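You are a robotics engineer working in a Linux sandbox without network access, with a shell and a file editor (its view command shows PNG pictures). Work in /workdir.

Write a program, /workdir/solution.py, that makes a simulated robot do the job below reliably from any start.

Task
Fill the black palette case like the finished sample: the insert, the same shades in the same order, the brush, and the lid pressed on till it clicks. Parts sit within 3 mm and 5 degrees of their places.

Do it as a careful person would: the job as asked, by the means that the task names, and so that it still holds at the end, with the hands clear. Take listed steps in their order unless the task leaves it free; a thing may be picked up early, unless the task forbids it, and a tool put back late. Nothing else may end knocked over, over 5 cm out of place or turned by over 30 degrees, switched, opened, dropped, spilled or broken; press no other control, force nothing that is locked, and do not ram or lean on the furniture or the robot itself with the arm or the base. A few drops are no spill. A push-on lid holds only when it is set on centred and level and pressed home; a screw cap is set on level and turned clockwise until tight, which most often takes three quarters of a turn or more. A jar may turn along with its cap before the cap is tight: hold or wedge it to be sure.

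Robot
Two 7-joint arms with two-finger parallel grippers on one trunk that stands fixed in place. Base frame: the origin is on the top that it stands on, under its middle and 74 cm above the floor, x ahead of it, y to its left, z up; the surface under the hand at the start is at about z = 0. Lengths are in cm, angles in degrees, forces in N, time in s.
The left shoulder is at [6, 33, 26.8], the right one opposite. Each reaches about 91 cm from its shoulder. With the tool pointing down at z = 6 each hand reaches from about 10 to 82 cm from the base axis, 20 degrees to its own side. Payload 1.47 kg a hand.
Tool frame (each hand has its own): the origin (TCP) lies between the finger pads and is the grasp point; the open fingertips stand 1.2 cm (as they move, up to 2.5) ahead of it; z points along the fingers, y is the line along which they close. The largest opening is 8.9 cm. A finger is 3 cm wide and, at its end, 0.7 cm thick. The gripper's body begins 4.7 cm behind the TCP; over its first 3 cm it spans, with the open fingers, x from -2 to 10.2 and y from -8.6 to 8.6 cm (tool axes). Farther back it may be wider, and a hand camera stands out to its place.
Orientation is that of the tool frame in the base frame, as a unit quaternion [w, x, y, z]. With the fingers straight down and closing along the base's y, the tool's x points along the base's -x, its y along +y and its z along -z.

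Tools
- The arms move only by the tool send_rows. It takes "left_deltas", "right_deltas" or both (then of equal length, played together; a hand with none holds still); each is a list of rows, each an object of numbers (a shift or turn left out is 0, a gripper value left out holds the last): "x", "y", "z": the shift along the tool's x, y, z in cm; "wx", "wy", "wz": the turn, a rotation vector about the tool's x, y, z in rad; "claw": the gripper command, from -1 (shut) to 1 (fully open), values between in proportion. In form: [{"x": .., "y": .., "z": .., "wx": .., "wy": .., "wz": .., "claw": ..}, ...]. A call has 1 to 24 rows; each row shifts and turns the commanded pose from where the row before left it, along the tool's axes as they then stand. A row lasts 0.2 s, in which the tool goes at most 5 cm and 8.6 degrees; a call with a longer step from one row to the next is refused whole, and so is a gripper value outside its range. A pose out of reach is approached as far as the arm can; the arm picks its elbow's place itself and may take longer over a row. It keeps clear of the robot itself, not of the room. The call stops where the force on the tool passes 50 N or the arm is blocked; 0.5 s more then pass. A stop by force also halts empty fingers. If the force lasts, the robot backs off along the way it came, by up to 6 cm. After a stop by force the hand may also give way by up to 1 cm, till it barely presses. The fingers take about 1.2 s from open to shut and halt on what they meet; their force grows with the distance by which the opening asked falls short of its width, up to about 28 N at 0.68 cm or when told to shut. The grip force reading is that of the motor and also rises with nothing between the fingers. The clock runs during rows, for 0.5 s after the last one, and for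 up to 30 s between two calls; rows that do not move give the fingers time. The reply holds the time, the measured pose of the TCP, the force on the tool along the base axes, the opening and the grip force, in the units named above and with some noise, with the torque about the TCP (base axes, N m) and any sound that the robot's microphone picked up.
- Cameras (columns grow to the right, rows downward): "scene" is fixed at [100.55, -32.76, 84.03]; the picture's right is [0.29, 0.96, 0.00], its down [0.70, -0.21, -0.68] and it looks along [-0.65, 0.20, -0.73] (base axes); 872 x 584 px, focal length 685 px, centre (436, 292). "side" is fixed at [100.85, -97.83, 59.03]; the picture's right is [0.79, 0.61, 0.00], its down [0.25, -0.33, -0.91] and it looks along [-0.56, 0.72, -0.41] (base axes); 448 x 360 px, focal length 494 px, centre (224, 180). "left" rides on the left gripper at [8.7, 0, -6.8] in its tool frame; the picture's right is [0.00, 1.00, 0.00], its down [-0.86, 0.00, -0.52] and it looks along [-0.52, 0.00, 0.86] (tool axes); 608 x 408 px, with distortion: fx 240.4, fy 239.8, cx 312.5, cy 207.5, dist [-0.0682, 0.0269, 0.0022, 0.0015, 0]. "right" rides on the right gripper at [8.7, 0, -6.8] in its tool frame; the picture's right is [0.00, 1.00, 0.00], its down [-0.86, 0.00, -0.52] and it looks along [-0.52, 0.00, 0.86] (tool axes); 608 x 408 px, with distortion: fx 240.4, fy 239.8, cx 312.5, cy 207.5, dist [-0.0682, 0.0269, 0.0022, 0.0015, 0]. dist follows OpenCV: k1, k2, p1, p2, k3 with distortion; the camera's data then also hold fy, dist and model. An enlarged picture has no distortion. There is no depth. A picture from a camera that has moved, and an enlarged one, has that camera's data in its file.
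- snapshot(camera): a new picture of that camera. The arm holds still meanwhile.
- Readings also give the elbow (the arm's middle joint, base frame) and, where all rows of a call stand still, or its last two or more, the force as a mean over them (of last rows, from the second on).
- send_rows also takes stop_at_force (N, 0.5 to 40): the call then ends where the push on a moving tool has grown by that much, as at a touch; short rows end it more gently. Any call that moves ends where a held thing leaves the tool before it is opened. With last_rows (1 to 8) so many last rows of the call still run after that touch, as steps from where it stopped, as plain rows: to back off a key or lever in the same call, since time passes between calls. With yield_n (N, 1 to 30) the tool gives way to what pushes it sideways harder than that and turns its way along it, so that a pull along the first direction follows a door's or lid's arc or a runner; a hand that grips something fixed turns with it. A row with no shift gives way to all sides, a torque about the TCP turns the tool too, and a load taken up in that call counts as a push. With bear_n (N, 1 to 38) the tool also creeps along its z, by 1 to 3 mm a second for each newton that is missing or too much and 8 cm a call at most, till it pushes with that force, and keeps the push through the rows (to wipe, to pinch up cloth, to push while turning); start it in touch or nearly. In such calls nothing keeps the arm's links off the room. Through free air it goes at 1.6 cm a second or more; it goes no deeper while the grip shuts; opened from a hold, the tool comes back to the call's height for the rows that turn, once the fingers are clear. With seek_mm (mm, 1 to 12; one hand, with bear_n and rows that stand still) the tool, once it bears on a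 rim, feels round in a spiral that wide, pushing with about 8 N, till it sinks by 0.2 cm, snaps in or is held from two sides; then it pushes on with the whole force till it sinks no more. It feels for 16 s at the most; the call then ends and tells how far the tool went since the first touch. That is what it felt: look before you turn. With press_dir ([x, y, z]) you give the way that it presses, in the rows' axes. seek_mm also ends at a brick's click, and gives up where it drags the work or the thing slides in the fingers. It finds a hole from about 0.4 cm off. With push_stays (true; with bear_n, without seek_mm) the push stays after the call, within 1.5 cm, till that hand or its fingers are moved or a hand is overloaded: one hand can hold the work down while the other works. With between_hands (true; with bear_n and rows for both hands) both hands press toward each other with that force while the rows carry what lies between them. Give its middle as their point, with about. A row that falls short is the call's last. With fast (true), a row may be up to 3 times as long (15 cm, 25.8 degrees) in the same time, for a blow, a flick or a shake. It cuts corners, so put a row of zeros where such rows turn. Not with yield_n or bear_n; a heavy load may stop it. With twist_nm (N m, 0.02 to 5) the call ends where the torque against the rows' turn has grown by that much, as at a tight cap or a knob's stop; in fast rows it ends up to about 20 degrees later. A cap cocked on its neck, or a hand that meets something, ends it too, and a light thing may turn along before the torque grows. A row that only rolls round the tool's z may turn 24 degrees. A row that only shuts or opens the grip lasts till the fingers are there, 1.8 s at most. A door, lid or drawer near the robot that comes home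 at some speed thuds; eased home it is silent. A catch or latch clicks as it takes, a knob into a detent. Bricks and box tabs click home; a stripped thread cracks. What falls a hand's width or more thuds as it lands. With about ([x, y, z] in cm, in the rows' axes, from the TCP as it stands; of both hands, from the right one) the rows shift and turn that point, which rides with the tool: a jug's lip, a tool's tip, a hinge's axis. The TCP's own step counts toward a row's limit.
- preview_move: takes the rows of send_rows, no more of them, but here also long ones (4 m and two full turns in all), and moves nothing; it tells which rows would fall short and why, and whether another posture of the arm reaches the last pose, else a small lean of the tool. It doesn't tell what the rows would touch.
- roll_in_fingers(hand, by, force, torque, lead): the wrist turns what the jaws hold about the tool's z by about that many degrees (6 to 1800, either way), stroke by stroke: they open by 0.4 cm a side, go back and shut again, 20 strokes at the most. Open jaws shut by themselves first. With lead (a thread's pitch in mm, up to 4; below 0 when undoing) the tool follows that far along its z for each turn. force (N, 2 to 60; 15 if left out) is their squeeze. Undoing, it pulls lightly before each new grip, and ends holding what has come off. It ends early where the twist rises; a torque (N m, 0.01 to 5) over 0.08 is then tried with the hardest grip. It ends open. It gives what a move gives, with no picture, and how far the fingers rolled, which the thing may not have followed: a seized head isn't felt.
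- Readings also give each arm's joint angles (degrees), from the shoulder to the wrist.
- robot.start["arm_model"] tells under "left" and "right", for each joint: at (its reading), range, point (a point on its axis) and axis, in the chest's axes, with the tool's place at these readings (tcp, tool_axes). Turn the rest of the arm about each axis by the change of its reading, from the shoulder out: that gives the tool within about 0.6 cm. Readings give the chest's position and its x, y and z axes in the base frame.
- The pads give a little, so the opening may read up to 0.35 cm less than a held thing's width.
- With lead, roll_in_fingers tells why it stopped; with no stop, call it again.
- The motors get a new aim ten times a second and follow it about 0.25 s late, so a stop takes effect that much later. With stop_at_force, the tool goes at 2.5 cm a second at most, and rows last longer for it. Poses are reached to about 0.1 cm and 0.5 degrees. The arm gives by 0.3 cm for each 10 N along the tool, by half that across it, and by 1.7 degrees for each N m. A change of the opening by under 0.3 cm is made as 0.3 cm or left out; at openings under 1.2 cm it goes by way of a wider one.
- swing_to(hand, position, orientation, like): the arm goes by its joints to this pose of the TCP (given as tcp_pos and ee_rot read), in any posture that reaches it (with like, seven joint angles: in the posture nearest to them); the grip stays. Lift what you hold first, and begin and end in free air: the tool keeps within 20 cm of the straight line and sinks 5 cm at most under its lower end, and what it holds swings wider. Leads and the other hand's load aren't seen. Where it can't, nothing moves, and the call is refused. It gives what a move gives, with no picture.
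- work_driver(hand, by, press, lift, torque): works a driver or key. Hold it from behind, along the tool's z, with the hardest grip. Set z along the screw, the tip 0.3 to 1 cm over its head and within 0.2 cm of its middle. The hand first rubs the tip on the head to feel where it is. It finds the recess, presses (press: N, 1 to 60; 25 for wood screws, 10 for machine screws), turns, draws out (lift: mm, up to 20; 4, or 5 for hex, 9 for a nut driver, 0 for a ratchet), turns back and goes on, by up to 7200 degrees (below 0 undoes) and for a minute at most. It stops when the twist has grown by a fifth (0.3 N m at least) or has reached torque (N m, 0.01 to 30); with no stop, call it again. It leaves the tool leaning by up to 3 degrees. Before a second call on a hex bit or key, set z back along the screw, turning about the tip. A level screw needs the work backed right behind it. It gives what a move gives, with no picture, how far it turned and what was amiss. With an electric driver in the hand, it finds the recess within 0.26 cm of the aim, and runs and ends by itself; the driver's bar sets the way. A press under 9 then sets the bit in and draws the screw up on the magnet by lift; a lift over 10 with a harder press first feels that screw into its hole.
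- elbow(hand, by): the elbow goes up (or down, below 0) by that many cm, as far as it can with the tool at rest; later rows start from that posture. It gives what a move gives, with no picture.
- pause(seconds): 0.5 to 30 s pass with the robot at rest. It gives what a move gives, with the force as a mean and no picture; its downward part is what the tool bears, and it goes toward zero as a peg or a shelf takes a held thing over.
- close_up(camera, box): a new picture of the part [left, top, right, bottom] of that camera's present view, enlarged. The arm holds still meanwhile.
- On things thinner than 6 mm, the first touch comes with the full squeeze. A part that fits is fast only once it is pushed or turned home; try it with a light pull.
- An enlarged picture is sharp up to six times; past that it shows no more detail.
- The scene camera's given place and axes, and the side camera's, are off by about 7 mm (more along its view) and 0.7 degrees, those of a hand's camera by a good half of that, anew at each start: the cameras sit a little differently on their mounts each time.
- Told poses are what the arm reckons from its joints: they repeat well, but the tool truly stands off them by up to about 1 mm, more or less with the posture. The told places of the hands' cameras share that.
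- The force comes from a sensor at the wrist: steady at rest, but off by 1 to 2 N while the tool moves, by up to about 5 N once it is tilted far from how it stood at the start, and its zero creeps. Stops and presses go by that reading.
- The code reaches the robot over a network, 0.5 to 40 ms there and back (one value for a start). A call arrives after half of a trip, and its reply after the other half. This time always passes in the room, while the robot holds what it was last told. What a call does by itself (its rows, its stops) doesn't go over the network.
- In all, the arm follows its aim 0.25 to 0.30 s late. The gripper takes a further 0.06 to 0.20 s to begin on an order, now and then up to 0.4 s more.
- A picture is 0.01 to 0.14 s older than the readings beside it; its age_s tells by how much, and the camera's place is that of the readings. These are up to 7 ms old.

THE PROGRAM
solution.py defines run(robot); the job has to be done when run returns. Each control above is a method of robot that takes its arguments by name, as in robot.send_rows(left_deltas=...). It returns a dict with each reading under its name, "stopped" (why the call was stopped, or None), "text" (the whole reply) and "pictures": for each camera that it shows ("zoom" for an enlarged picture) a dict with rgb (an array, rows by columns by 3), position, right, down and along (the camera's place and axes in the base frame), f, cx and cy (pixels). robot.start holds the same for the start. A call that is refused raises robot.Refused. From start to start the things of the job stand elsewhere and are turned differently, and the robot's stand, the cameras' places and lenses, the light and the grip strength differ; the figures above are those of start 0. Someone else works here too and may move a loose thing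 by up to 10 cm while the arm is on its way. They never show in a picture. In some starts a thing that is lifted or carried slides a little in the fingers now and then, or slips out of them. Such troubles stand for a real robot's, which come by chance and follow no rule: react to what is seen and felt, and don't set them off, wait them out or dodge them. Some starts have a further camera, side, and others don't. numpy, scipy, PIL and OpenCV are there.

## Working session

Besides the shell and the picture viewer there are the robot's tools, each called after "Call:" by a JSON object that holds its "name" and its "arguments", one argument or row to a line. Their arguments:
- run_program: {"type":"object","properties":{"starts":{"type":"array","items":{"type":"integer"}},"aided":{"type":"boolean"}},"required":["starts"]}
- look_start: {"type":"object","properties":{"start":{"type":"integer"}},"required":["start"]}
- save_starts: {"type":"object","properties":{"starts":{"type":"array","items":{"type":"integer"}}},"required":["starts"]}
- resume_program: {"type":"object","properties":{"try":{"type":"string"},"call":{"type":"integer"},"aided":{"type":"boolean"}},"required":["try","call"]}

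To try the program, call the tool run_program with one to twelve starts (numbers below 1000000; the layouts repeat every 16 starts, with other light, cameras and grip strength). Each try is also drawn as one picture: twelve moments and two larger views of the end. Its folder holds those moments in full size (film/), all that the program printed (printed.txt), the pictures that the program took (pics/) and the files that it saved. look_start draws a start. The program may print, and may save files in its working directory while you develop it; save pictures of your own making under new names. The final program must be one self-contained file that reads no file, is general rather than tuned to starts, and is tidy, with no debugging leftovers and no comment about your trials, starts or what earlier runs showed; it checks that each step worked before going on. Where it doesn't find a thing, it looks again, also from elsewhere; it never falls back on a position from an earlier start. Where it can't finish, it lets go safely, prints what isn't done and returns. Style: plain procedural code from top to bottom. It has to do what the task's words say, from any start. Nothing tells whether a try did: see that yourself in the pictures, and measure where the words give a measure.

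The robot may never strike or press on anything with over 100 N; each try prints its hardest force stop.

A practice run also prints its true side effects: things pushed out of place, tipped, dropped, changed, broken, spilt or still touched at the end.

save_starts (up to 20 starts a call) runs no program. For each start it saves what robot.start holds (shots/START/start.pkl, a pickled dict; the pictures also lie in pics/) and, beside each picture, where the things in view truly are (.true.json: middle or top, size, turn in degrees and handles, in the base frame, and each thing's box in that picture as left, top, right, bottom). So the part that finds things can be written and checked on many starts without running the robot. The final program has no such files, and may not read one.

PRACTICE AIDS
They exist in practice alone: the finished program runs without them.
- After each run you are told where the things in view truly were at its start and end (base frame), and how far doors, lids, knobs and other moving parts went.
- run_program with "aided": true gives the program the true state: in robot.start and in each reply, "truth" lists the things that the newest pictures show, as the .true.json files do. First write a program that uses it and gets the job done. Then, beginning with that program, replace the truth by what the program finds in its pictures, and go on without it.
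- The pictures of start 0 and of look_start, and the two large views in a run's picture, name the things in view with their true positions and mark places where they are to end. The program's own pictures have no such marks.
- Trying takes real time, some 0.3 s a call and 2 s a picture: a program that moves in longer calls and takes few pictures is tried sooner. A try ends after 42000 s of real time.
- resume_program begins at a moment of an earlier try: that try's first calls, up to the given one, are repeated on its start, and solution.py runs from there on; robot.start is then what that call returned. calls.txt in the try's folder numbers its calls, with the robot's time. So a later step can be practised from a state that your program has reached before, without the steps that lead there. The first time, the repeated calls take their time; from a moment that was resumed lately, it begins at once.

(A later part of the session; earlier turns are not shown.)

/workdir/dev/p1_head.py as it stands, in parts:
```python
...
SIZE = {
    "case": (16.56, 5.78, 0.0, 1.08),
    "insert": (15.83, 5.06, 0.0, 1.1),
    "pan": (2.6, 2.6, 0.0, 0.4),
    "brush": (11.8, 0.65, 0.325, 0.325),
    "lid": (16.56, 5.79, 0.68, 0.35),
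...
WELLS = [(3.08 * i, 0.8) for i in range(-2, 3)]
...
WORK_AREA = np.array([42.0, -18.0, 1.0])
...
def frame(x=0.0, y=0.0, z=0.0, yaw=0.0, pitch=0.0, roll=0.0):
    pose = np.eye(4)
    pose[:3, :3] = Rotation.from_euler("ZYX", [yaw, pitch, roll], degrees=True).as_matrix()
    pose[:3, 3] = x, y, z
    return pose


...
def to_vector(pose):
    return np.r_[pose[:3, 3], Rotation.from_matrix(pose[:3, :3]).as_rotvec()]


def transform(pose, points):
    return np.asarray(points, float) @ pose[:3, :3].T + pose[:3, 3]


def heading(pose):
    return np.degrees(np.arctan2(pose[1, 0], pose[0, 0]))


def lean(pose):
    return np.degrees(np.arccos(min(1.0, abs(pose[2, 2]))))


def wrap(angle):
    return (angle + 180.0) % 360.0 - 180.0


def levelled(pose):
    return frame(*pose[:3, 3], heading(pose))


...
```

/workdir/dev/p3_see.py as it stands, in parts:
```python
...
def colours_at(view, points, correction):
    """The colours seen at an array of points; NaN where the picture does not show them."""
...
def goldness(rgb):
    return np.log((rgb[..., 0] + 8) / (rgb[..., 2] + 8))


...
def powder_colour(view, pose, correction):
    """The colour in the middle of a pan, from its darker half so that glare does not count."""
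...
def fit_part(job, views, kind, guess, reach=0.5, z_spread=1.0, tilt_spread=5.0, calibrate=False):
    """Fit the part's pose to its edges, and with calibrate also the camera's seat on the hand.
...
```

Call:
{"name": "run_program", "arguments": {
  "starts": [1,4,8,9,11],
  "aided": true
}}

```text
start 1: the program ran to its end; ended at 71 s after 76 calls; force stops 0; side effects: none; picture: runs/007_start1/film.png
truly, at the start (base frame, cm): palette insert middle [28.5, -2.6, 1.5], turned 135.0 degrees; pink eyeshadow middle [56.1, -40.8, 2.3], turned 135.0 degrees; cream eyeshadow middle [48.0, -32.6, 2.3], turned 135.0 degrees; purple eyeshadow middle [66.0, -30.9, 2.3], turned 135.0 degrees; orange eyeshadow middle [57.9, -22.7, 2.3], turned 135.0 degrees; brown eyeshadow middle [57.0, -31.8, 2.3], turned 135.0 degrees; eye brush middle [34.2, 3.1, 2.1], turned 135.0 degrees; palette lid middle [23.8, -17.5, 1.4], turned 46.0 degrees; finished sample middle [33.7, -27.1, 3.9], turned 135.0 degrees; palette case middle [41.2, -19.6, 1.5], turned 135.0 degrees; palette kit board middle [41.9, -18.9, 1.1], turned 135.0 degrees; green eyeshadow middle [52.9, -27.7, 2.3], turned 135.0 degrees; blue eyeshadow middle [52.1, -36.7, 2.3], turned 135.0 degrees
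truly, at the end (base frame, cm): palette insert middle [28.5, -2.6, 1.5], turned 135.0 degrees; pink eyeshadow middle [56.1, -40.8, 2.3], turned 135.0 degrees; cream eyeshadow middle [48.0, -32.6, 2.3], turned 135.0 degrees; purple eyeshadow middle [66.0, -30.9, 2.3], turned 135.0 degrees; orange eyeshadow middle [57.9, -22.7, 2.3], turned 135.0 degrees; brown eyeshadow middle [57.0, -31.8, 2.3], turned 135.0 degrees; eye brush middle [34.2, 3.1, 2.1], turned 135.0 degrees; palette lid middle [23.8, -17.5, 1.4], turned 46.0 degrees; green eyeshadow middle [52.9, -27.7, 2.3], turned 135.0 degrees; blue eyeshadow middle [52.1, -36.7, 2.3], turned 135.0 degrees; palette kit board middle [41.9, -18.9, 1.1], turned 135.0 degrees; palette case middle [41.2, -19.6, 1.5], turned 135.0 degrees; finished sample middle [33.7, -27.1, 3.9], turned 135.0 degrees
swing True [34.7, -23.7, -11.0, 125.3, 2.2, 61.5, -21.8]
palette insert [True, True] [72, -108]
    [82.8, -4.0, -29.7, 146.6, -3.3, 36.8, -79.1] [8.89, -30.79, 56.39]
palette lid [True, True] [-5, 175]
    [54.5, -35.1, -18.0, 173.6, -15.6, 41.0, 5.3] [-0.09, -44.31, 53.6]
eye brush [True, True] [73, -107]
    [81.4, 11.2, -29.7, 129.7, 8.5, 40.8, -89.1] [10.09, -23.4, 54.71]
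cream eyeshadow [True, True] [-56, 124]
    [49.3, 4.5, -48.7, 137.9, 5.5, 39.0, 41.8] [12.72, -31.21, 55.69]
brown eyeshadow [True, True] [-56, 124]
    [42.8, 24.0, -44.2, 117.2, 22.9, 47.2, 30.6] [19.78, -25.21, 52.01]

start 4: the program ran to its end; ended at 72 s after 75 calls; force stops 0; side effects: none; picture: runs/007_start4/film.png
truly, at the start (base frame, cm): palette insert middle [19.0, 5.9, 1.5], turned -66.0 degrees; pink eyeshadow middle [52.6, -37.2, 2.3], turned 135.0 degrees; cream eyeshadow middle [44.4, -29.1, 2.3], turned 135.0 degrees; purple eyeshadow middle [62.4, -27.3, 2.3], turned 135.0 degrees; orange eyeshadow middle [54.3, -19.2, 2.3], turned 135.0 degrees; brown eyeshadow middle [53.5, -28.3, 2.3], turned 135.0 degrees; eye brush middle [30.6, 6.6, 2.1], turned 135.0 degrees; palette lid middle [15.5, -11.2, 1.4], turned 89.0 degrees; finished sample middle [30.1, -23.6, 3.9], turned 135.0 degrees; blue eyeshadow middle [48.5, -33.2, 2.3], turned 135.0 degrees; green eyeshadow middle [49.4, -24.2, 2.3], turned 135.0 degrees; palette case middle [37.7, -16.0, 1.5], turned 135.0 degrees; palette kit board middle [38.4, -15.3, 1.1], turned 135.0 degrees
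truly, at the end (base frame, cm): palette insert middle [19.0, 5.9, 1.5], turned -66.0 degrees; pink eyeshadow middle [52.6, -37.2, 2.3], turned 135.0 degrees; cream eyeshadow middle [44.4, -29.1, 2.3], turned 135.0 degrees; purple eyeshadow middle [62.4, -27.3, 2.3], turned 135.0 degrees; orange eyeshadow middle [54.3, -19.2, 2.3], turned 135.0 degrees; brown eyeshadow middle [53.5, -28.3, 2.3], turned 135.0 degrees; eye brush middle [30.6, 6.6, 2.1], turned 135.0 degrees; palette lid middle [15.5, -11.2, 1.4], turned 89.0 degrees; green eyeshadow middle [49.4, -24.2, 2.3], turned 135.0 degrees; blue eyeshadow middle [48.5, -33.2, 2.3], turned 135.0 degrees; palette kit board middle [38.4, -15.3, 1.1], turned 135.0 degrees; palette case middle [37.7, -16.0, 1.5], turned 135.0 degrees; finished sample middle [30.1, -23.6, 3.9], turned 135.0 degrees
swing True [33.8, -23.8, -10.5, 125.6, 2.7, 61.0, -22.3]
palette insert [True, True] [32, -148]
    [74.5, 1.7, -3.0, 140.4, 0.3, 38.0, -42.9] [7.9, -27.19, 55.89]
palette lid [True, True] [13, -167]
    [69.5, -33.9, -4.2, 173.3, -3.5, 40.8, -20.4] [2.21, -44.4, 54.01]
eye brush [True, True] [67, -113]
    [71.7, 11.2, -13.6, 128.2, 3.7, 41.2, -79.5] [10.49, -23.29, 54.59]
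cream eyeshadow [True, True] [-61, 119]
    [38.8, -3.6, -33.2, 144.7, -3.6, 38.3, 53.4] [9.8, -33.58, 56.3]
brown eyeshadow [True, True] [-61, 119]
    [40.2, 15.0, -35.3, 125.2, 12.3, 43.0, 41.7] [16.9, -27.81, 54.01]

start 8: the program ran to its end; ended at 70 s after 75 calls; force stops 0; side effects: none; picture: runs/007_start8/film.png
truly, at the start (base frame, cm): palette insert middle [20.2, -1.5, 1.5], turned -3.0 degrees; pink eyeshadow middle [52.5, -37.3, 2.3], turned 135.0 degrees; cream eyeshadow middle [44.4, -29.1, 2.3], turned 135.0 degrees; purple eyeshadow middle [62.4, -27.4, 2.3], turned 135.0 degrees; orange eyeshadow middle [54.3, -19.2, 2.3], turned 135.0 degrees; brown eyeshadow middle [53.5, -28.3, 2.3], turned 135.0 degrees; eye brush middle [30.6, 6.6, 2.1], turned 135.0 degrees; palette lid middle [47.9, -5.5, 1.4], turned 105.0 degrees; blue eyeshadow middle [48.5, -33.2, 2.3], turned 135.0 degrees; green eyeshadow middle [49.4, -24.2, 2.3], turned 135.0 degrees; finished sample middle [30.1, -23.6, 3.9], turned 135.0 degrees; palette case middle [37.7, -16.1, 1.5], turned 135.0 degrees; palette kit board middle [38.4, -15.3, 1.1], turned 135.0 degrees
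truly, at the end (base frame, cm): palette insert middle [20.2, -1.5, 1.5], turned -3.0 degrees; pink eyeshadow middle [52.5, -37.3, 2.3], turned 135.0 degrees; cream eyeshadow middle [44.4, -29.1, 2.3], turned 135.0 degrees; purple eyeshadow middle [62.4, -27.4, 2.3], turned 135.0 degrees; orange eyeshadow middle [54.3, -19.2, 2.3], turned 135.0 degrees; brown eyeshadow middle [53.5, -28.3, 2.3], turned 135.0 degrees; eye brush middle [30.6, 6.6, 2.1], turned 135.0 degrees; palette lid middle [47.9, -5.5, 1.4], turned 105.0 degrees; green eyeshadow middle [49.4, -24.2, 2.3], turned 135.0 degrees; blue eyeshadow middle [48.5, -33.2, 2.3], turned 135.0 degrees; palette case middle [37.7, -16.1, 1.5], turned 135.0 degrees; palette kit board middle [38.4, -15.3, 1.1], turned 135.0 degrees; finished sample middle [30.1, -23.6, 3.9], turned 135.0 degrees
swing True [34.1, -24.2, -10.5, 126.0, 2.4, 60.9, -22.3]
palette insert [True, True] [-79, 101]
    [51.2, -9.9, 14.9, 152.7, 4.8, 37.0, 65.4] [4.9, -32.18, 56.49]
palette lid [True, True] [62, -118]
    [39.1, 17.6, -6.2, 120.2, 3.2, 42.5, -73.8] [17.11, -24.71, 53.2]
eye brush [True, True] [67, -113]
    [50.6, 11.2, 7.7, 127.7, -2.0, 41.1, -75.0] [12.3, -24.19, 54.53]
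cream eyeshadow [True, True] [-61, 119]
    [15.6, -3.1, -9.9, 144.8, -0.7, 38.5, 51.6] [9.69, -32.9, 56.29]
brown eyeshadow [True, True] [-61, 119]
    [20.0, 12.7, -14.7, 125.4, 4.9, 42.7, 47.4] [17.09, -30.4, 54.29]

start 9: the program ran to its end; ended at 70 s after 75 calls; force stops 0; side effects: none; picture: runs/007_start9/film.png
truly, at the start (base frame, cm): palette insert middle [40.1, -0.6, 1.5], turned -145.0 degrees; pink eyeshadow middle [52.6, -37.2, 2.3], turned 135.0 degrees; cream eyeshadow middle [44.4, -29.1, 2.3], turned 135.0 degrees; purple eyeshadow middle [62.4, -27.3, 2.3], turned 135.0 degrees; orange eyeshadow middle [54.3, -19.2, 2.3], turned 135.0 degrees; brown eyeshadow middle [53.5, -28.3, 2.3], turned 135.0 degrees; eye brush middle [30.6, 6.6, 2.1], turned 135.0 degrees; palette lid middle [17.6, -11.9, 1.4], turned 40.0 degrees; blue eyeshadow middle [48.5, -33.2, 2.3], turned 135.0 degrees; green eyeshadow middle [49.4, -24.2, 2.3], turned 135.0 degrees; finished sample middle [30.1, -23.6, 3.9], turned 135.0 degrees; palette case middle [37.7, -16.0, 1.5], turned 135.0 degrees; palette kit board middle [38.4, -15.3, 1.1], turned 135.0 degrees
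truly, at the end (base frame, cm): palette insert middle [40.1, -0.6, 1.5], turned -145.0 degrees; pink eyeshadow middle [52.6, -37.2, 2.3], turned 135.0 degrees; cream eyeshadow middle [44.4, -29.1, 2.3], turned 135.0 degrees; purple eyeshadow middle [62.4, -27.3, 2.3], turned 135.0 degrees; orange eyeshadow middle [54.3, -19.2, 2.3], turned 135.0 degrees; brown eyeshadow middle [53.5, -28.3, 2.3], turned 135.0 degrees; eye brush middle [30.6, 6.6, 2.1], turned 135.0 degrees; palette lid middle [17.6, -11.9, 1.4], turned 40.0 degrees; green eyeshadow middle [49.4, -24.2, 2.3], turned 135.0 degrees; blue eyeshadow middle [48.5, -33.2, 2.3], turned 135.0 degrees; palette kit board middle [38.4, -15.3, 1.1], turned 135.0 degrees; palette case middle [37.7, -16.0, 1.5], turned 135.0 degrees; finished sample middle [30.1, -23.6, 3.9], turned 135.0 degrees
swing True [34.1, -24.2, -10.5, 126.0, 2.4, 61.1, -22.0]
palette insert [True, True] [-19, 161]
    [36.8, 11.8, 6.7, 127.1, -1.8, 41.2, 9.7] [14.5, -25.9, 54.39]
palette lid [True, True] [-31, 149]
    [50.9, -33.0, 13.0, 172.5, 11.0, 40.5, 13.5] [-2.3, -41.29, 54.19]
eye brush [True, True] [67, -113]
    [53.9, 11.1, 4.2, 127.9, -1.0, 41.1, -76.3] [12.0, -24.08, 54.52]
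cream eyeshadow [True, True] [-61, 119]
    [23.0, -3.0, -17.3, 144.8, -1.3, 38.1, 51.9] [9.82, -33.1, 56.3]
brown eyeshadow [True, True] [-61, 119]
    [21.4, 12.7, -16.1, 125.3, 5.3, 42.5, 46.9] [17.11, -30.2, 54.29]

start 11: the program ran to its end; ended at 67 s after 76 calls; force stops 0; side effects: none; picture: runs/007_start11/film.png
truly, at the start (base frame, cm): palette insert middle [25.0, 0.9, 1.5], turned 135.0 degrees; pink eyeshadow middle [52.6, -37.2, 2.3], turned 135.0 degrees; cream eyeshadow middle [44.4, -29.1, 2.3], turned 135.0 degrees; purple eyeshadow middle [62.4, -27.3, 2.3], turned 135.0 degrees; orange eyeshadow middle [54.3, -19.2, 2.3], turned 135.0 degrees; brown eyeshadow middle [53.5, -28.3, 2.3], turned 135.0 degrees; eye brush middle [30.6, 6.6, 2.1], turned 135.0 degrees; palette lid middle [18.2, -5.8, 1.4], turned 135.0 degrees; finished sample middle [30.1, -23.6, 3.9], turned 135.0 degrees; blue eyeshadow middle [48.5, -33.2, 2.3], turned 135.0 degrees; green eyeshadow middle [49.4, -24.2, 2.3], turned 135.0 degrees; palette case middle [37.7, -16.0, 1.5], turned 135.0 degrees; palette kit board middle [38.4, -15.3, 1.1], turned 135.0 degrees
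truly, at the end (base frame, cm): palette insert middle [25.0, 0.9, 1.5], turned 135.0 degrees; pink eyeshadow middle [52.6, -37.2, 2.3], turned 135.0 degrees; cream eyeshadow middle [44.4, -29.1, 2.3], turned 135.0 degrees; purple eyeshadow middle [62.4, -27.3, 2.3], turned 135.0 degrees; orange eyeshadow middle [54.3, -19.2, 2.3], turned 135.0 degrees; brown eyeshadow middle [53.5, -28.3, 2.3], turned 135.0 degrees; eye brush middle [30.6, 6.6, 2.1], turned 135.0 degrees; palette lid middle [18.2, -5.8, 1.4], turned 135.0 degrees; green eyeshadow middle [49.4, -24.2, 2.3], turned 135.0 degrees; blue eyeshadow middle [48.5, -33.2, 2.3], turned 135.0 degrees; palette kit board middle [38.4, -15.3, 1.1], turned 135.0 degrees; palette case middle [37.7, -16.0, 1.5], turned 135.0 degrees; finished sample middle [30.1, -23.6, 3.9], turned 135.0 degrees
swing True [34.1, -24.5, -10.5, 126.0, 2.2, 61.2, -21.9]
palette insert [True, True] [64, -116]
    [78.2, -1.7, -17.6, 144.3, -0.5, 37.5, -74.0] [8.4, -29.31, 56.2]
palette lid [True, True] [59, -121]
    [80.5, -18.6, -16.3, 162.0, -8.3, 36.3, -63.2] [6.7, -37.7, 56.2]
eye brush [True, True] [67, -113]
    [77.2, 11.8, -19.4, 127.7, 6.2, 41.5, -81.4] [10.11, -22.79, 54.5]
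cream eyeshadow [True, True] [-61, 119]
    [43.9, -3.4, -38.4, 144.6, -2.9, 38.1, 52.7] [10.01, -33.7, 56.31]
brown eyeshadow [True, True] [-61, 119]
    [44.0, 16.3, -39.5, 124.8, 15.3, 43.8, 39.6] [17.0, -27.01, 53.81]
```

```bash
cd /workdir; python3 -c "
import pickle,numpy as np,cv2
D=pickle.load(open('runs/006_start6/D.pkl','rb'))
V=D['over']+D['survey']+D['calib'][:4:1]+D['palette lid']+D['eye brush']+D['palette insert']
ims=[cv2.resize(v.rgb[:,:,::-1],(456,308),interpolation=cv2.INTER_AREA) for v in V]
cv2.imwrite('tmp/a.png',np.vstack([np.hstack(ims[i:i+4]) for i in (0,4,8)]))
"
```

```text
(no output)
```

View /workdir/tmp/a.png

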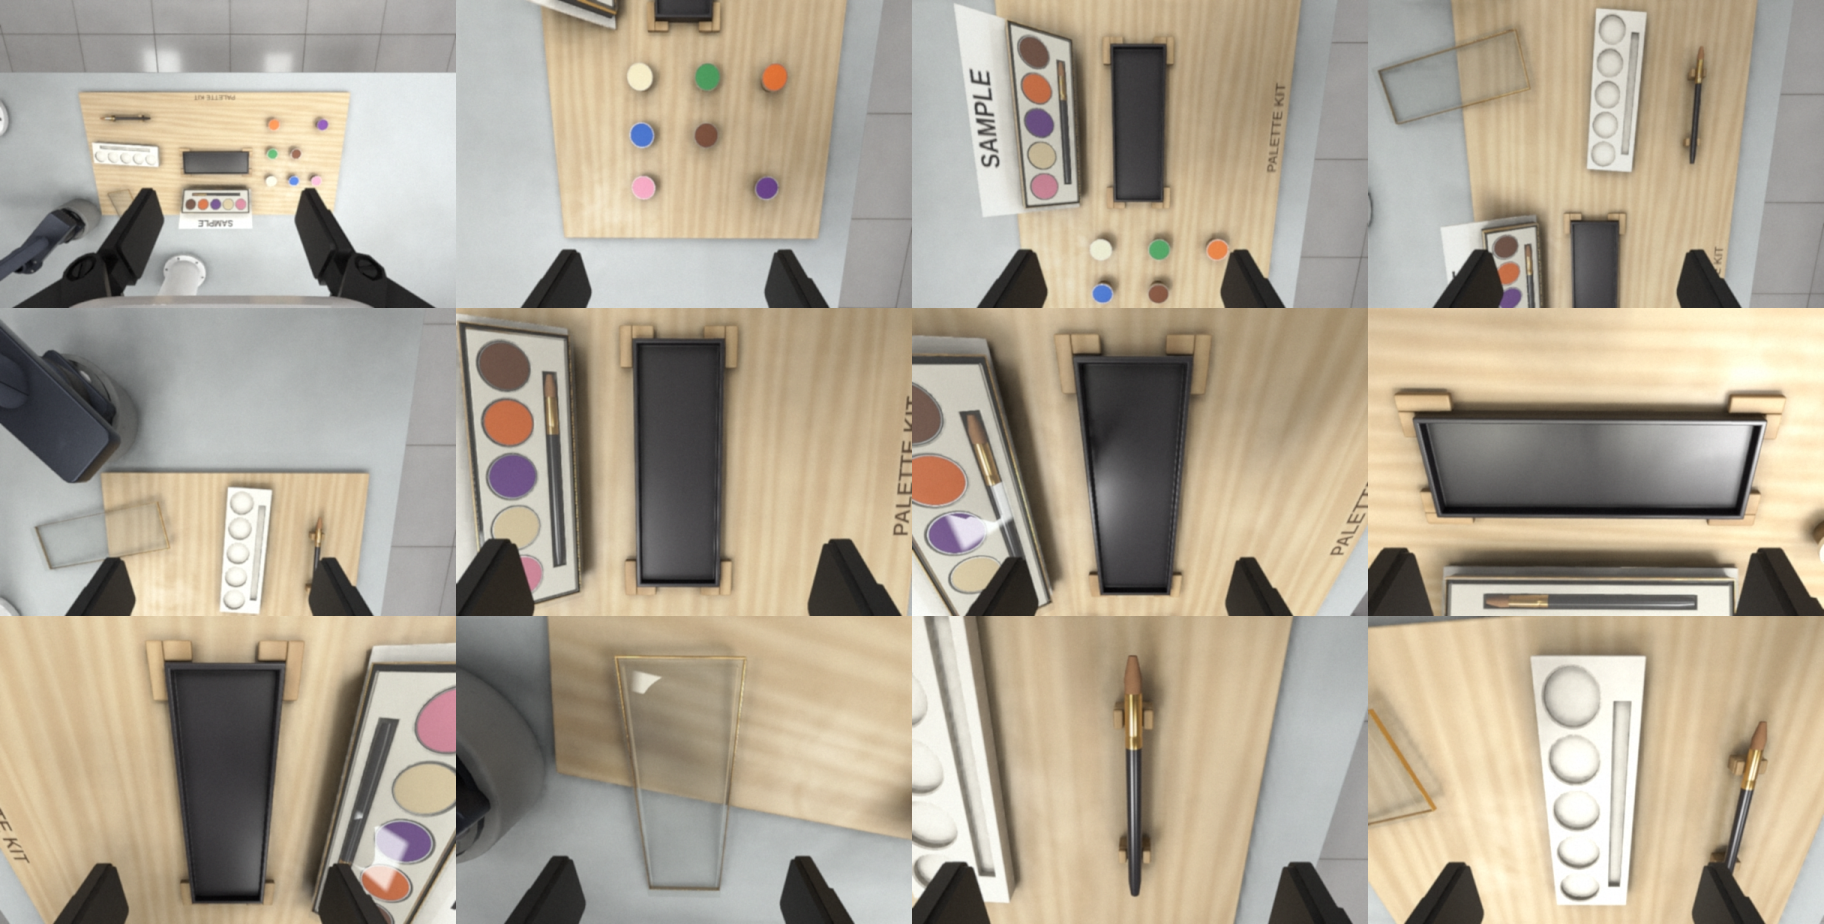

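```bash
cd /workdir; cat > dev/p4_find.py <<'EOF'
# ---------------------------------------------------------------- finding parts in a top view

CELL = 0.15


def top_view(job, views, centre, radius, z):
    """The pictures laid onto the level plane at height z, each spot from the camera most above it."""
    steps = np.arange(-round(radius / CELL), round(radius / CELL) + 1) * CELL
    x, y = np.meshgrid(centre[0] + steps, centre[1] + steps)
    points = np.dstack([x, y, np.full_like(x, z)])
    rgb, nearest = np.zeros(points.shape, np.float32), np.full(x.shape, np.inf)
    for view in views:
        colours = colours_at(view, points, job.correction)
        distance = np.hypot(x - view.told[0, 3], y - view.told[1, 3])
        better = np.isfinite(colours[..., 0]) & (distance < nearest)
        rgb[better], nearest[better] = colours[better], distance[better]
    unseen = np.isinf(nearest)
    rgb[unseen] = np.median(rgb[~unseen], axis=0) if not unseen.all() else 128
    return rgb, points


def patch_reader(image):
    """A function giving, for every cell at once, the mean over a box at an offset from that cell."""
    blurred = {}

    def patch(x, y, length, width):
        size = tuple(2 * int(side / CELL / 2) + 1 for side in (length, width))
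        if size not in blurred:
            blurred[size] = cv2.blur(image, size)
        return np.roll(blurred[size], (-round(y / CELL), -round(x / CELL)), axis=(0, 1))
    return patch


def round_the_sides(kind, contrast):
    """Score of a rectangle: the contrast of its sides, the weakest counting most."""
    length, width = SIZE[kind][:2]

    def score(patch):
        sides = []
        for s in (-1, 1):
            sides.append(contrast(lambda out, thick: patch(s * (length / 2 + out), 0, thick, width - 1)))
            for x in (-length / 4, length / 4):
                sides.append(contrast(lambda out, thick: patch(x, s * (width / 2 + out), length / 2 - 1, thick)))
        return 0.7 * np.min(sides, axis=0) + 0.3 * np.mean(sides, axis=0)
    return score


def brush_score(patch):
    def stands_out(x, length):
        return patch(x, 0, length, 0.45) - np.maximum(patch(x, -0.7, length, 0.4), patch(x, 0.7, length, 0.4))
    handle = np.minimum(stands_out(-3.4, 3.5)[..., 0], stands_out(0.2, 3.5)[..., 0])
    return np.minimum(handle, 2 * stands_out(3.6, 1.8)[..., 1])


def disc_scores(rgb):
    """Near 1 where a disc of a pan's size has one colour and differs from all around it."""
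    patch = patch_reader(rgb)
    middle = patch(0, 0, 1.0, 1.0)
    score = 0
    for angle in np.radians(np.arange(0, 360, 30)):
        inner, outer = (patch(r * np.cos(angle), r * np.sin(angle), 0.4, 0.4) for r in (0.85, 1.6))
        score += np.minimum(norm(outer - inner, axis=2), 45) - 0.7 * np.minimum(norm(inner - middle, axis=2), 80)
    return score / (12 * 45)


def best_turn(image, score, angles):
    """For every cell, the best score over these headings, and that heading."""
    size = image.shape[1::-1]
    best, best_angle = np.full(image.shape[:2], -np.inf), np.zeros(image.shape[:2])
    for angle in angles:
        turn = cv2.getRotationMatrix2D(((size[0] - 1) / 2, (size[1] - 1) / 2), float(angle), 1.0)
        turned = cv2.warpAffine(image, turn, size, borderMode=cv2.BORDER_REPLICATE)
        scores = cv2.warpAffine(score(patch_reader(turned)), turn, size, flags=cv2.WARP_INVERSE_MAP | cv2.INTER_LINEAR)
        best_angle[scores > best] = angle
        best = np.maximum(best, scores)
    return best, best_angle


def candidates(job, views, kind, centre, radius, z):
    """Rough poses of things that look like this kind of part at height z, the likeliest first."""
    rgb, points = top_view(job, views, centre, radius, z)
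    half_turn = range(0, 180, 2)
    if kind == "pan":
        scores, angles, floor = disc_scores(rgb), np.zeros(rgb.shape[:2]), 0.5
    elif kind == "sample":
        row = lambda patch: np.sort([patch(x, 0, 0.3, 0.3) for x, _ in WELLS], axis=0)[:4].mean(axis=0)
        (scores, angles), floor = best_turn(disc_scores(rgb), row, half_turn), 0.3
    elif kind == "case":
        step = round_the_sides(kind, lambda strip: strip(0.6, 0.6) - strip(-0.9, 1.4))
        (scores, angles), floor = best_turn(np.log(np.maximum(rgb[..., 0] - 0.6 * rgb[..., 2], 10)), step, half_turn), 0.3
    elif kind == "insert":
        step = round_the_sides(kind, lambda strip: strip(-0.25, 0.3) - strip(0.35, 0.3))
        (scores, angles), floor = best_turn(np.log(rgb[..., 2] + 8), step, half_turn), 0.05
    elif kind == "lid":
        ridge = round_the_sides(kind, lambda strip: strip(0, 0.3) - (strip(-0.5, 0.3) + strip(0.45, 0.3)) / 2)
        (scores, angles), floor = best_turn(goldness(rgb), ridge, half_turn), 0.02
    else:
        dark_and_gold = np.dstack([-np.log(rgb[..., 0] + 8), goldness(rgb)])
        (scores, angles), floor = best_turn(dark_and_gold, brush_score, range(0, 360, 3)), 0.1
    scores[norm(points[..., :2] - centre[:2], axis=2) > radius - SIZE.get(kind, SIZE["case"])[0] / 2] = 0
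    poses = []
    while scores.max() > floor and len(poses) < (24 if kind == "pan" else 4):
        cell = np.unravel_index(scores.argmax(), scores.shape)
        poses.append(frame(*points[cell], angles[cell]))
        scores[norm(points - points[cell], axis=2) < 2] = 0
    return poses


def facing_its_wells(job, views, pose):
    """The insert's pose or its half turn, whichever has the wells' dark rims where they are seen."""
    angles = np.radians(np.arange(0, 360, 10))
    ring = np.column_stack([np.cos(angles), np.sin(angles), 0 * angles])
    rings = np.array([[(x, y, 0) + r * ring for x, y in WELLS] for r in (0.9, 1.2, 1.28, 1.36, 1.55)])

    def rim_contrast(option):
        light = np.stack([colours_at(view, transform(option, rings), job.correction).mean(axis=-1) for view in views], 1)
        return np.nansum(np.clip(np.minimum(light[0], light[4]) - light[1:4].min(axis=0), -15, 15))
    return max((pose, pose @ frame(yaw=180)), key=rim_contrast)


def shade_gap(a, b):
    """Difference of two colours, in which brightness counts for less than hue."""
    ratio = np.log((a + 8) / (b + 8))
    return np.hypot(norm(ratio - ratio.mean()), 0.6 * ratio.mean())


def match_shades(wanted, offered):
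    """Which offered colour is each wanted one? The sample's lid dims them all alike and adds a haze."""
    orders = np.array(list(permutations(range(len(offered)), len(wanted))))
    x = np.array(offered)[orders].reshape(len(orders), -1)
    x -= x.mean(axis=1, keepdims=True)
    y = np.ravel(wanted) - np.mean(wanted)
    gain = np.clip(x @ y / (x * x).sum(axis=1), 0.4, 1.3)
    misfit = norm((y - gain[:, None] * x).reshape(len(orders), -1, 3), axis=2)
    best = norm(misfit, axis=1).argmin()
    return orders[best], misfit[best].max()


EOF
cat > dev/off1.py <<'EOF'
import sys,pickle,glob,time
exec(''.join(open(f'dev/{n}.py').read() for n in ('p1_head','p2_move','p3_see','p4_find')))
np.set_printoptions(suppress=True,linewidth=200,precision=2)
def show(p): return '(%.2f %.2f %.2f y%.1f t%.1f)'%(*p[:3,3],heading(p),lean(p))
for f in sorted(glob.glob('runs/00[67]_*/D.pkl')):
    D=pickle.load(open(f,'rb')); T=D['truth']
    for v in sum((x for x in D.values() if isinstance(x, list)), []): v.rgb=v.rgb.astype(np.float32)
    job=SimpleNamespace(correction=np.eye(4))
    def tp(n,z): return frame(T[n]['centre'][0],T[n]['centre'][1],z,T[n]['yaw'])
    def err(p,n):
        d=p[:2,3]-T[n]['centre'][:2]; return '[%.2f %.2f z%.2f y%.1f t%.1f]'%(*d,p[2,3],(heading(p)-T[n]['yaw']+90)%180-90,lean(p))
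    t=time.time()
    cs=candidates(job,D['over'],'case',WORK_AREA,45,2.0)
    case,q=fit_part(job,D['over'],'case',cs[0],0.8,0.5,1)
    print(f,len(cs),err(cs[0],'palette case'),err(case,'palette case'),round(q,2))
    case,q=fit_part(job,D['calib'],'case',levelled(case),1.2,2,0.3,calibrate=True)
    c=to_vector(job.correction); print('  calib',err(case,'palette case'),round(q,2),c[:3],np.degrees(c[3:]),'t%.1f'%(time.time()-t))
    print('  single',[err(fit_part(job,[v],'case',case,0.3,1,1)[0],'palette case') for v in D['calib'][1::2]])
    for kind,n,z in (('insert','palette insert',2.0),('lid','palette lid',1.2),('brush','eye brush',2.1)):
        t=time.time(); cs=candidates(job,D['survey'],kind,case[:3,3],50,z)
        out=[]
        for cnd in cs:
            p,q=fit_part(job,D['survey'],kind,cnd,0.5,0.5,3); out.append(err(p,n)+'q%.2f'%q)
        p,q=fit_part(job,D[n],kind,cs[0] if kind!='brush' else min(cs,key=lambda p:norm(p[:2,3]-T[n]['centre'][:2])),0.6,1,5)
        if kind=='insert': print('  facing',wrap(heading(facing_its_wells(job,D[n],p))-T[n]['yaw']).round(),wrap(heading(facing_its_wells(job,D['survey'],p))-T[n]['yaw']).round(),end='')
        print('  ',kind,*out[:3],'close',err(p,n),'q%.2f'%q,'t%.1f'%(time.time()-t))
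    cs=candidates(job,D['survey'],'sample',case[:3,3],50,4.5)
    fits=[fit_part(job,D['survey'],'insert',cs[0]@frame(yaw=a,roll=30)@frame(y=-.8),0.5,0.5,3) for a in (0,180)]
    sample=max(fits,key=lambda f:f[1])[0]
    print('   sample',len(cs),[round(f[1],2) for f in fits],show(inv(case)@sample))
    cs=candidates(job,D['survey'],'pan',case[:3,3],50,2.5)
    pans=[];qs=[]
    for cnd in cs:
        if norm((inv(sample)@cnd)[:2,3]/(9,5))<1.2: continue
        v=min(D['survey'],key=lambda v:norm(v.told[:2,3]-cnd[:2,3]))
        p,q=fit_part(job,D['survey'],'pan',cnd,0.3,0.3,2); qs.append(round(float(q),2))
        if q>0.5: pans.append((p,powder_colour(v,p,job.correction)))
    wanted=[min((powder_colour(v,sample@frame(x,y),job.correction) for v in D['survey'][1:2]),key=np.sum) for x,y in WELLS]
    order,mis=match_shades(wanted,[c for _,c in pans])
    nm=lambda p:min((n for n in T if 'shadow' in n),key=lambda n:norm(p[:2,3]-T[n]['centre'][:2]))
    print('   pans',qs,[nm(pans[i][0]).split()[0] for i in order],round(float(mis),1), *[err(fit_part(job,D[n],'pan',tp(n,2.5)@frame(.2,-.2),0.5,1,3)[0],n) for n in ('cream eyeshadow','brown eyeshadow')])
EOF
python3 dev/off1.py 2>&1 | sed 's/np.float64//g'
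```

```text
runs/006_start6/D.pkl 1 [-0.05 0.55 z2.00 y1.0 t0.0] [-0.13 0.59 z1.63 y0.2 t0.1] 1.0
  calib [-0.01 0.02 z2.02 y0.0 t0.1] 0.89 [ 0.38  0.35 -0.11] [ 0.05  0.06 -0.09] t3.6
  single ['[0.02 -0.00 z2.01 y0.0 t0.3]', '[0.00 0.01 z1.99 y0.1 t0.4]']
  facing 0.0 0.0   insert [-0.07 0.05 z2.12 y0.2 t0.3]q0.97 [11.47 -22.24 z1.26 y2.5 t5.5]q0.30 [13.37 -24.15 z1.43 y3.3 t5.5]q0.31 close [0.02 0.04 z2.10 y0.2 t0.2] q1.00 t4.8
   lid [13.84 11.52 z1.20 y75.0 t0.0]q0.00 [47.88 -19.50 z1.20 y78.0 t0.1]q0.15 [45.40 -22.03 z1.23 y78.1 t1.1]q0.17 close [13.84 11.52 z1.20 y75.0 t0.0] q0.00 t5.6
   brush [1.42 -28.00 z2.70 y0.6 t0.6]q0.36 [-1.08 1.33 z1.84 y-0.2 t0.2]q0.36 [0.08 0.06 z2.03 y1.3 t3.6]q0.71 close [-0.10 -0.24 z2.10 y3.3 t0.0] q0.46 t5.8
   sample 4 [(0.99), (0.35)] (0.04 8.82 2.76 y0.7 t33.8)
   pans [0.08, 1.0, 1.0, 1.0, 0.76, 1.0, 0.82, 0.01, 0.22, 0.05, 0.19, 0.0, 0.23, 0.61, 0.28, 0.0, 0.17, 0.09] ['orange', 'pink', 'purple', 'orange', 'brown'] 70.2 [0.08 -0.03 z2.73 y-0.0 t0.2] [-0.01 0.08 z2.62 y-0.0 t0.0]
runs/007_start1/D.pkl 1 [0.65 -0.50 z2.00 y-1.0 t0.0] [0.50 -0.31 z2.35 y0.4 t0.0] 1.0
  calib [0.08 0.02 z2.05 y0.6 t0.2] 0.9 [-0.21 -0.02  0.53] [ 0.05 -0.46 -0.46] t3.2
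  single ['[0.09 0.03 z2.04 y0.5 t0.5]', '[0.09 0.02 z2.03 y0.6 t0.3]']
  facing 1.0 1.0   insert [0.03 -0.04 z2.17 y-0.4 t1.5]q0.49 [2.17 -2.28 z2.12 y0.7 t1.0]q0.24 [-2.11 2.11 z2.20 y-0.6 t0.6]q0.35 close [0.09 0.01 z2.14 y0.5 t0.3] q0.98 t4.5
   lid [4.88 14.87 z1.20 y88.0 t0.0]q0.00 [37.14 -15.42 z1.91 y89.2 t1.1]q0.20 [29.96 -12.85 z1.17 y13.2 t0.1]q0.01 close [4.88 14.87 z1.20 y88.0 t0.0] q0.00 t4.2
   brush [0.33 -27.35 z2.24 y0.5 t1.5]q0.29 [-1.05 0.97 z1.89 y-0.9 t3.2]q0.40 [1.83 -28.51 z2.87 y-0.8 t2.6]q0.47 close [-0.15 -0.20 z2.32 y3.8 t0.6] q0.42 t4.7
   sample 4 [(0.91), (0.33)] (-0.03 8.97 2.73 y0.5 t35.1)
   pans [0.08, 1.0, 0.66, 1.0, 0.6, 0.63, 0.57, 0.03, 0.16, 0.39, 0.0, 0.36, 0.35, 0.02, 0.0, 0.35, 0.24, 0.34] ['blue', 'pink', 'purple', 'orange', 'brown'] 112.3 [0.06 -0.11 z2.73 y-0.0 t0.4] [0.05 -0.02 z2.64 y-0.0 t0.2]
runs/007_start11/D.pkl 1 [0.25 0.25 z2.00 y1.0 t0.0] [0.38 0.38 z2.44 y-0.0 t0.5] 1.0
  calib [-0.14 -0.10 z2.10 y0.1 t0.2] 0.9 [-0.02  0.69  0.84] [ 0.12  0.   -0.03] t2.5
  single ['[-0.17 -0.05 z2.10 y0.1 t0.2]', '[-0.13 -0.09 z2.09 y0.2 t0.3]']
  facing 0.0 0.0   insert [-0.14 -0.07 z2.25 y0.1 t0.5]q1.00 [2.07 -2.27 z2.20 y0.0 t0.7]q0.36 [-6.34 -6.36 z3.50 y-0.0 t4.5]q0.71 close [-0.18 -0.00 z2.17 y0.1 t0.2] q1.00 t3.7
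   lid [6.76 6.65 z1.20 y-1.0 t0.0]q0.00 [39.28 -23.89 z1.22 y-0.0 t0.9]q0.15 [4.78 8.62 z1.20 y0.3 t0.0]q0.12 close [6.76 6.65 z1.20 y-1.0 t0.0] q0.00 t3.6
   brush [0.61 -28.24 z1.40 y-0.3 t1.6]q0.51 [-0.92 0.75 z2.24 y-0.1 t0.4]q0.62 [0.35 -0.16 z1.67 y-0.5 t1.2]q0.56 close [-0.31 -0.20 z2.36 y3.3 t0.2] q0.45 t3.7
   sample 4 [(0.63), (0.39)] (-0.01 8.92 2.53 y0.2 t34.9)
   pans [0.12, 1.0, 1.0, 0.85, 1.0, 0.8, 0.82, 0.19, 0.04, 0.1, 0.32, 0.28, 0.39, 0.1, 0.0, 0.15, 0.18, 0.01, 0.0] ['blue', 'pink', 'purple', 'orange', 'brown'] 109.1 [-0.10 -0.12 z2.71 y-0.0 t0.5] [-0.15 -0.05 z2.69 y0.0 t0.1]
runs/007_start4/D.pkl 1 [0.55 -0.20 z2.00 y-1.0 t0.0] [0.38 -0.14 z1.77 y0.2 t0.3] 1.0
  calib [0.04 -0.08 z1.95 y0.4 t0.2] 0.9 [ 0.08  0.22 -0.16] [ 0.04 -0.38 -0.22] t2.5
  single ['[0.04 -0.08 z1.95 y0.3 t0.4]', '[0.08 -0.11 z1.93 y0.4 t0.3]']
  facing 0.0 0.0   insert [0.02 -0.16 z2.21 y0.1 t2.3]q0.77 [-3.00 -16.58 z2.47 y-22.6 t3.9]q0.53 [16.49 -27.41 z1.20 y19.3 t6.3]q0.19 close [0.08 -0.02 z2.00 y0.5 t0.4] q1.00 t3.4
   lid [0.14 -0.05 z1.42 y0.9 t1.6]q0.66 [41.90 -18.27 z1.84 y45.9 t0.7]q0.19 [15.92 -12.10 z1.17 y48.7 t1.7]q0.16 close [0.04 0.00 z1.27 y0.1 t0.9] q0.89 t4.3
   brush [0.64 -27.65 z2.10 y0.1 t1.0]q0.16 [-1.07 0.99 z1.95 y0.1 t0.4]q0.32 [-0.01 -0.06 z1.95 y1.5 t2.8]q0.46 close [-0.18 -0.18 z2.31 y3.5 t0.8] q0.48 t4.3
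   sample 4 [(0.78), (0.38)] (0.00 8.94 2.60 y0.3 t34.9)
   pans [0.1, 0.57, 0.58, 0.66, 1.0, 1.0, 0.8, 0.08, 0.04, 0.0, 0.1, 0.23, 0.0, 0.17, 0.0, 0.0, 0.0, 0.0, 0.21] ['blue', 'pink', 'purple', 'orange', 'brown'] 109.3 [0.13 -0.13 z2.59 y-0.0 t0.4] [0.05 -0.05 z2.52 y-0.0 t0.2]
runs/007_start8/D.pkl 1 [0.55 0.05 z2.00 y1.0 t0.0] [0.39 0.19 z1.92 y-0.0 t0.2] 1.0
  calib [0.02 0.13 z1.94 y1.0 t0.3] 0.87 [-0.17  0.15  0.28] [-0.19  0.1  -0.78] t3.1
  single ['[0.03 0.15 z1.90 y0.9 t0.2]', '[0.00 0.16 z1.90 y1.0 t0.2]']
  facing 1.0 1.0   insert [-0.06 0.11 z1.59 y1.2 t3.9]q0.56 [-2.92 0.20 z1.58 y1.3 t3.8]q0.24 [10.22 -29.37 z2.18 y-41.0 t1.8]q0.29 close [-0.07 0.15 z2.00 y1.3 t0.0] q1.00 t4.2
   lid [-27.73 4.08 z1.20 y73.0 t0.0]q0.00 [-0.36 -0.64 z2.10 y0.8 t3.3]q0.43 [9.56 -23.74 z1.76 y30.4 t2.0]q0.19 close [-27.73 4.08 z1.20 y73.0 t0.0] q0.00 t4.5
   brush [1.37 -28.17 z2.27 y1.2 t0.3]q0.16 [-0.15 0.15 z1.94 y0.6 t0.9]q0.39 [-0.44 -26.83 z1.99 y1.0 t0.0]q0.10 close [0.08 0.06 z1.94 y1.0 t0.7] q0.64 t3.9
   sample 4 [(0.78), (0.35)] (0.00 9.03 2.60 y0.3 t35.4)
   pans [1.0, 1.0, 0.58, 0.13, 0.58, 0.6, 0.49, 0.22, 0.18, 0.18, 0.07, 0.11, 0.04, 0.0, 0.0, 0.08, 0.22] ['blue', 'pink', 'purple', 'brown', 'green'] 104.7 [0.11 -0.00 z2.60 y-0.0 t0.4] [0.00 0.07 z2.51 y0.0 t0.2]
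runs/007_start9/D.pkl 1 [0.40 -0.05 z2.00 y1.0 t0.0] [0.24 -0.09 z1.61 y0.1 t0.7] 1.0
  calib [-0.08 0.03 z2.03 y-0.2 t0.1] 0.91 [-0.48  0.08 -0.07] [-0.1   0.25  0.28] t2.5
  single ['[-0.09 0.03 z2.03 y-0.2 t0.0]', '[-0.08 0.02 z2.03 y-0.2 t0.2]']
  facing 0.0 0.0   insert [0.00 0.03 z2.16 y0.1 t0.5]q0.62 [-1.92 -1.32 z2.15 y0.2 t0.4]q0.38 [4.95 3.51 z2.19 y0.1 t0.4]q0.36 close [-0.05 0.04 z2.08 y0.3 t0.2] q1.00 t4.1
   lid [0.00 0.21 z1.40 y-0.2 t0.4]q0.25 [39.86 -17.74 z1.20 y-85.5 t0.4]q0.15 [22.39 11.13 z1.15 y-6.4 t0.1]q0.01 close [-0.05 0.10 z1.36 y0.1 t0.3] q0.87 t4.1
   brush [1.36 -27.91 z2.59 y0.4 t0.5]q0.21 [-0.90 0.71 z2.70 y0.3 t1.4]q0.38 [-0.45 -26.51 z2.21 y-0.0 t0.3]q0.13 close [0.02 -0.06 z2.06 y-0.2 t0.5] q0.71 t5.2
   sample 4 [(0.85), (0.31)] (0.03 8.88 2.48 y0.1 t34.9)
   pans [0.16, 0.65, 0.7, 0.78, 1.0, 0.72, 1.0, 0.08, 0.27, 0.32, 0.29, 0.28, 0.0, 0.12, 0.15, 0.3, 0.47, 0.24] ['blue', 'pink', 'purple', 'orange', 'brown'] 95.7 [0.02 0.01 z2.67 y0.0 t0.3] [-0.07 0.09 z2.65 y0.0 t0.1]
```

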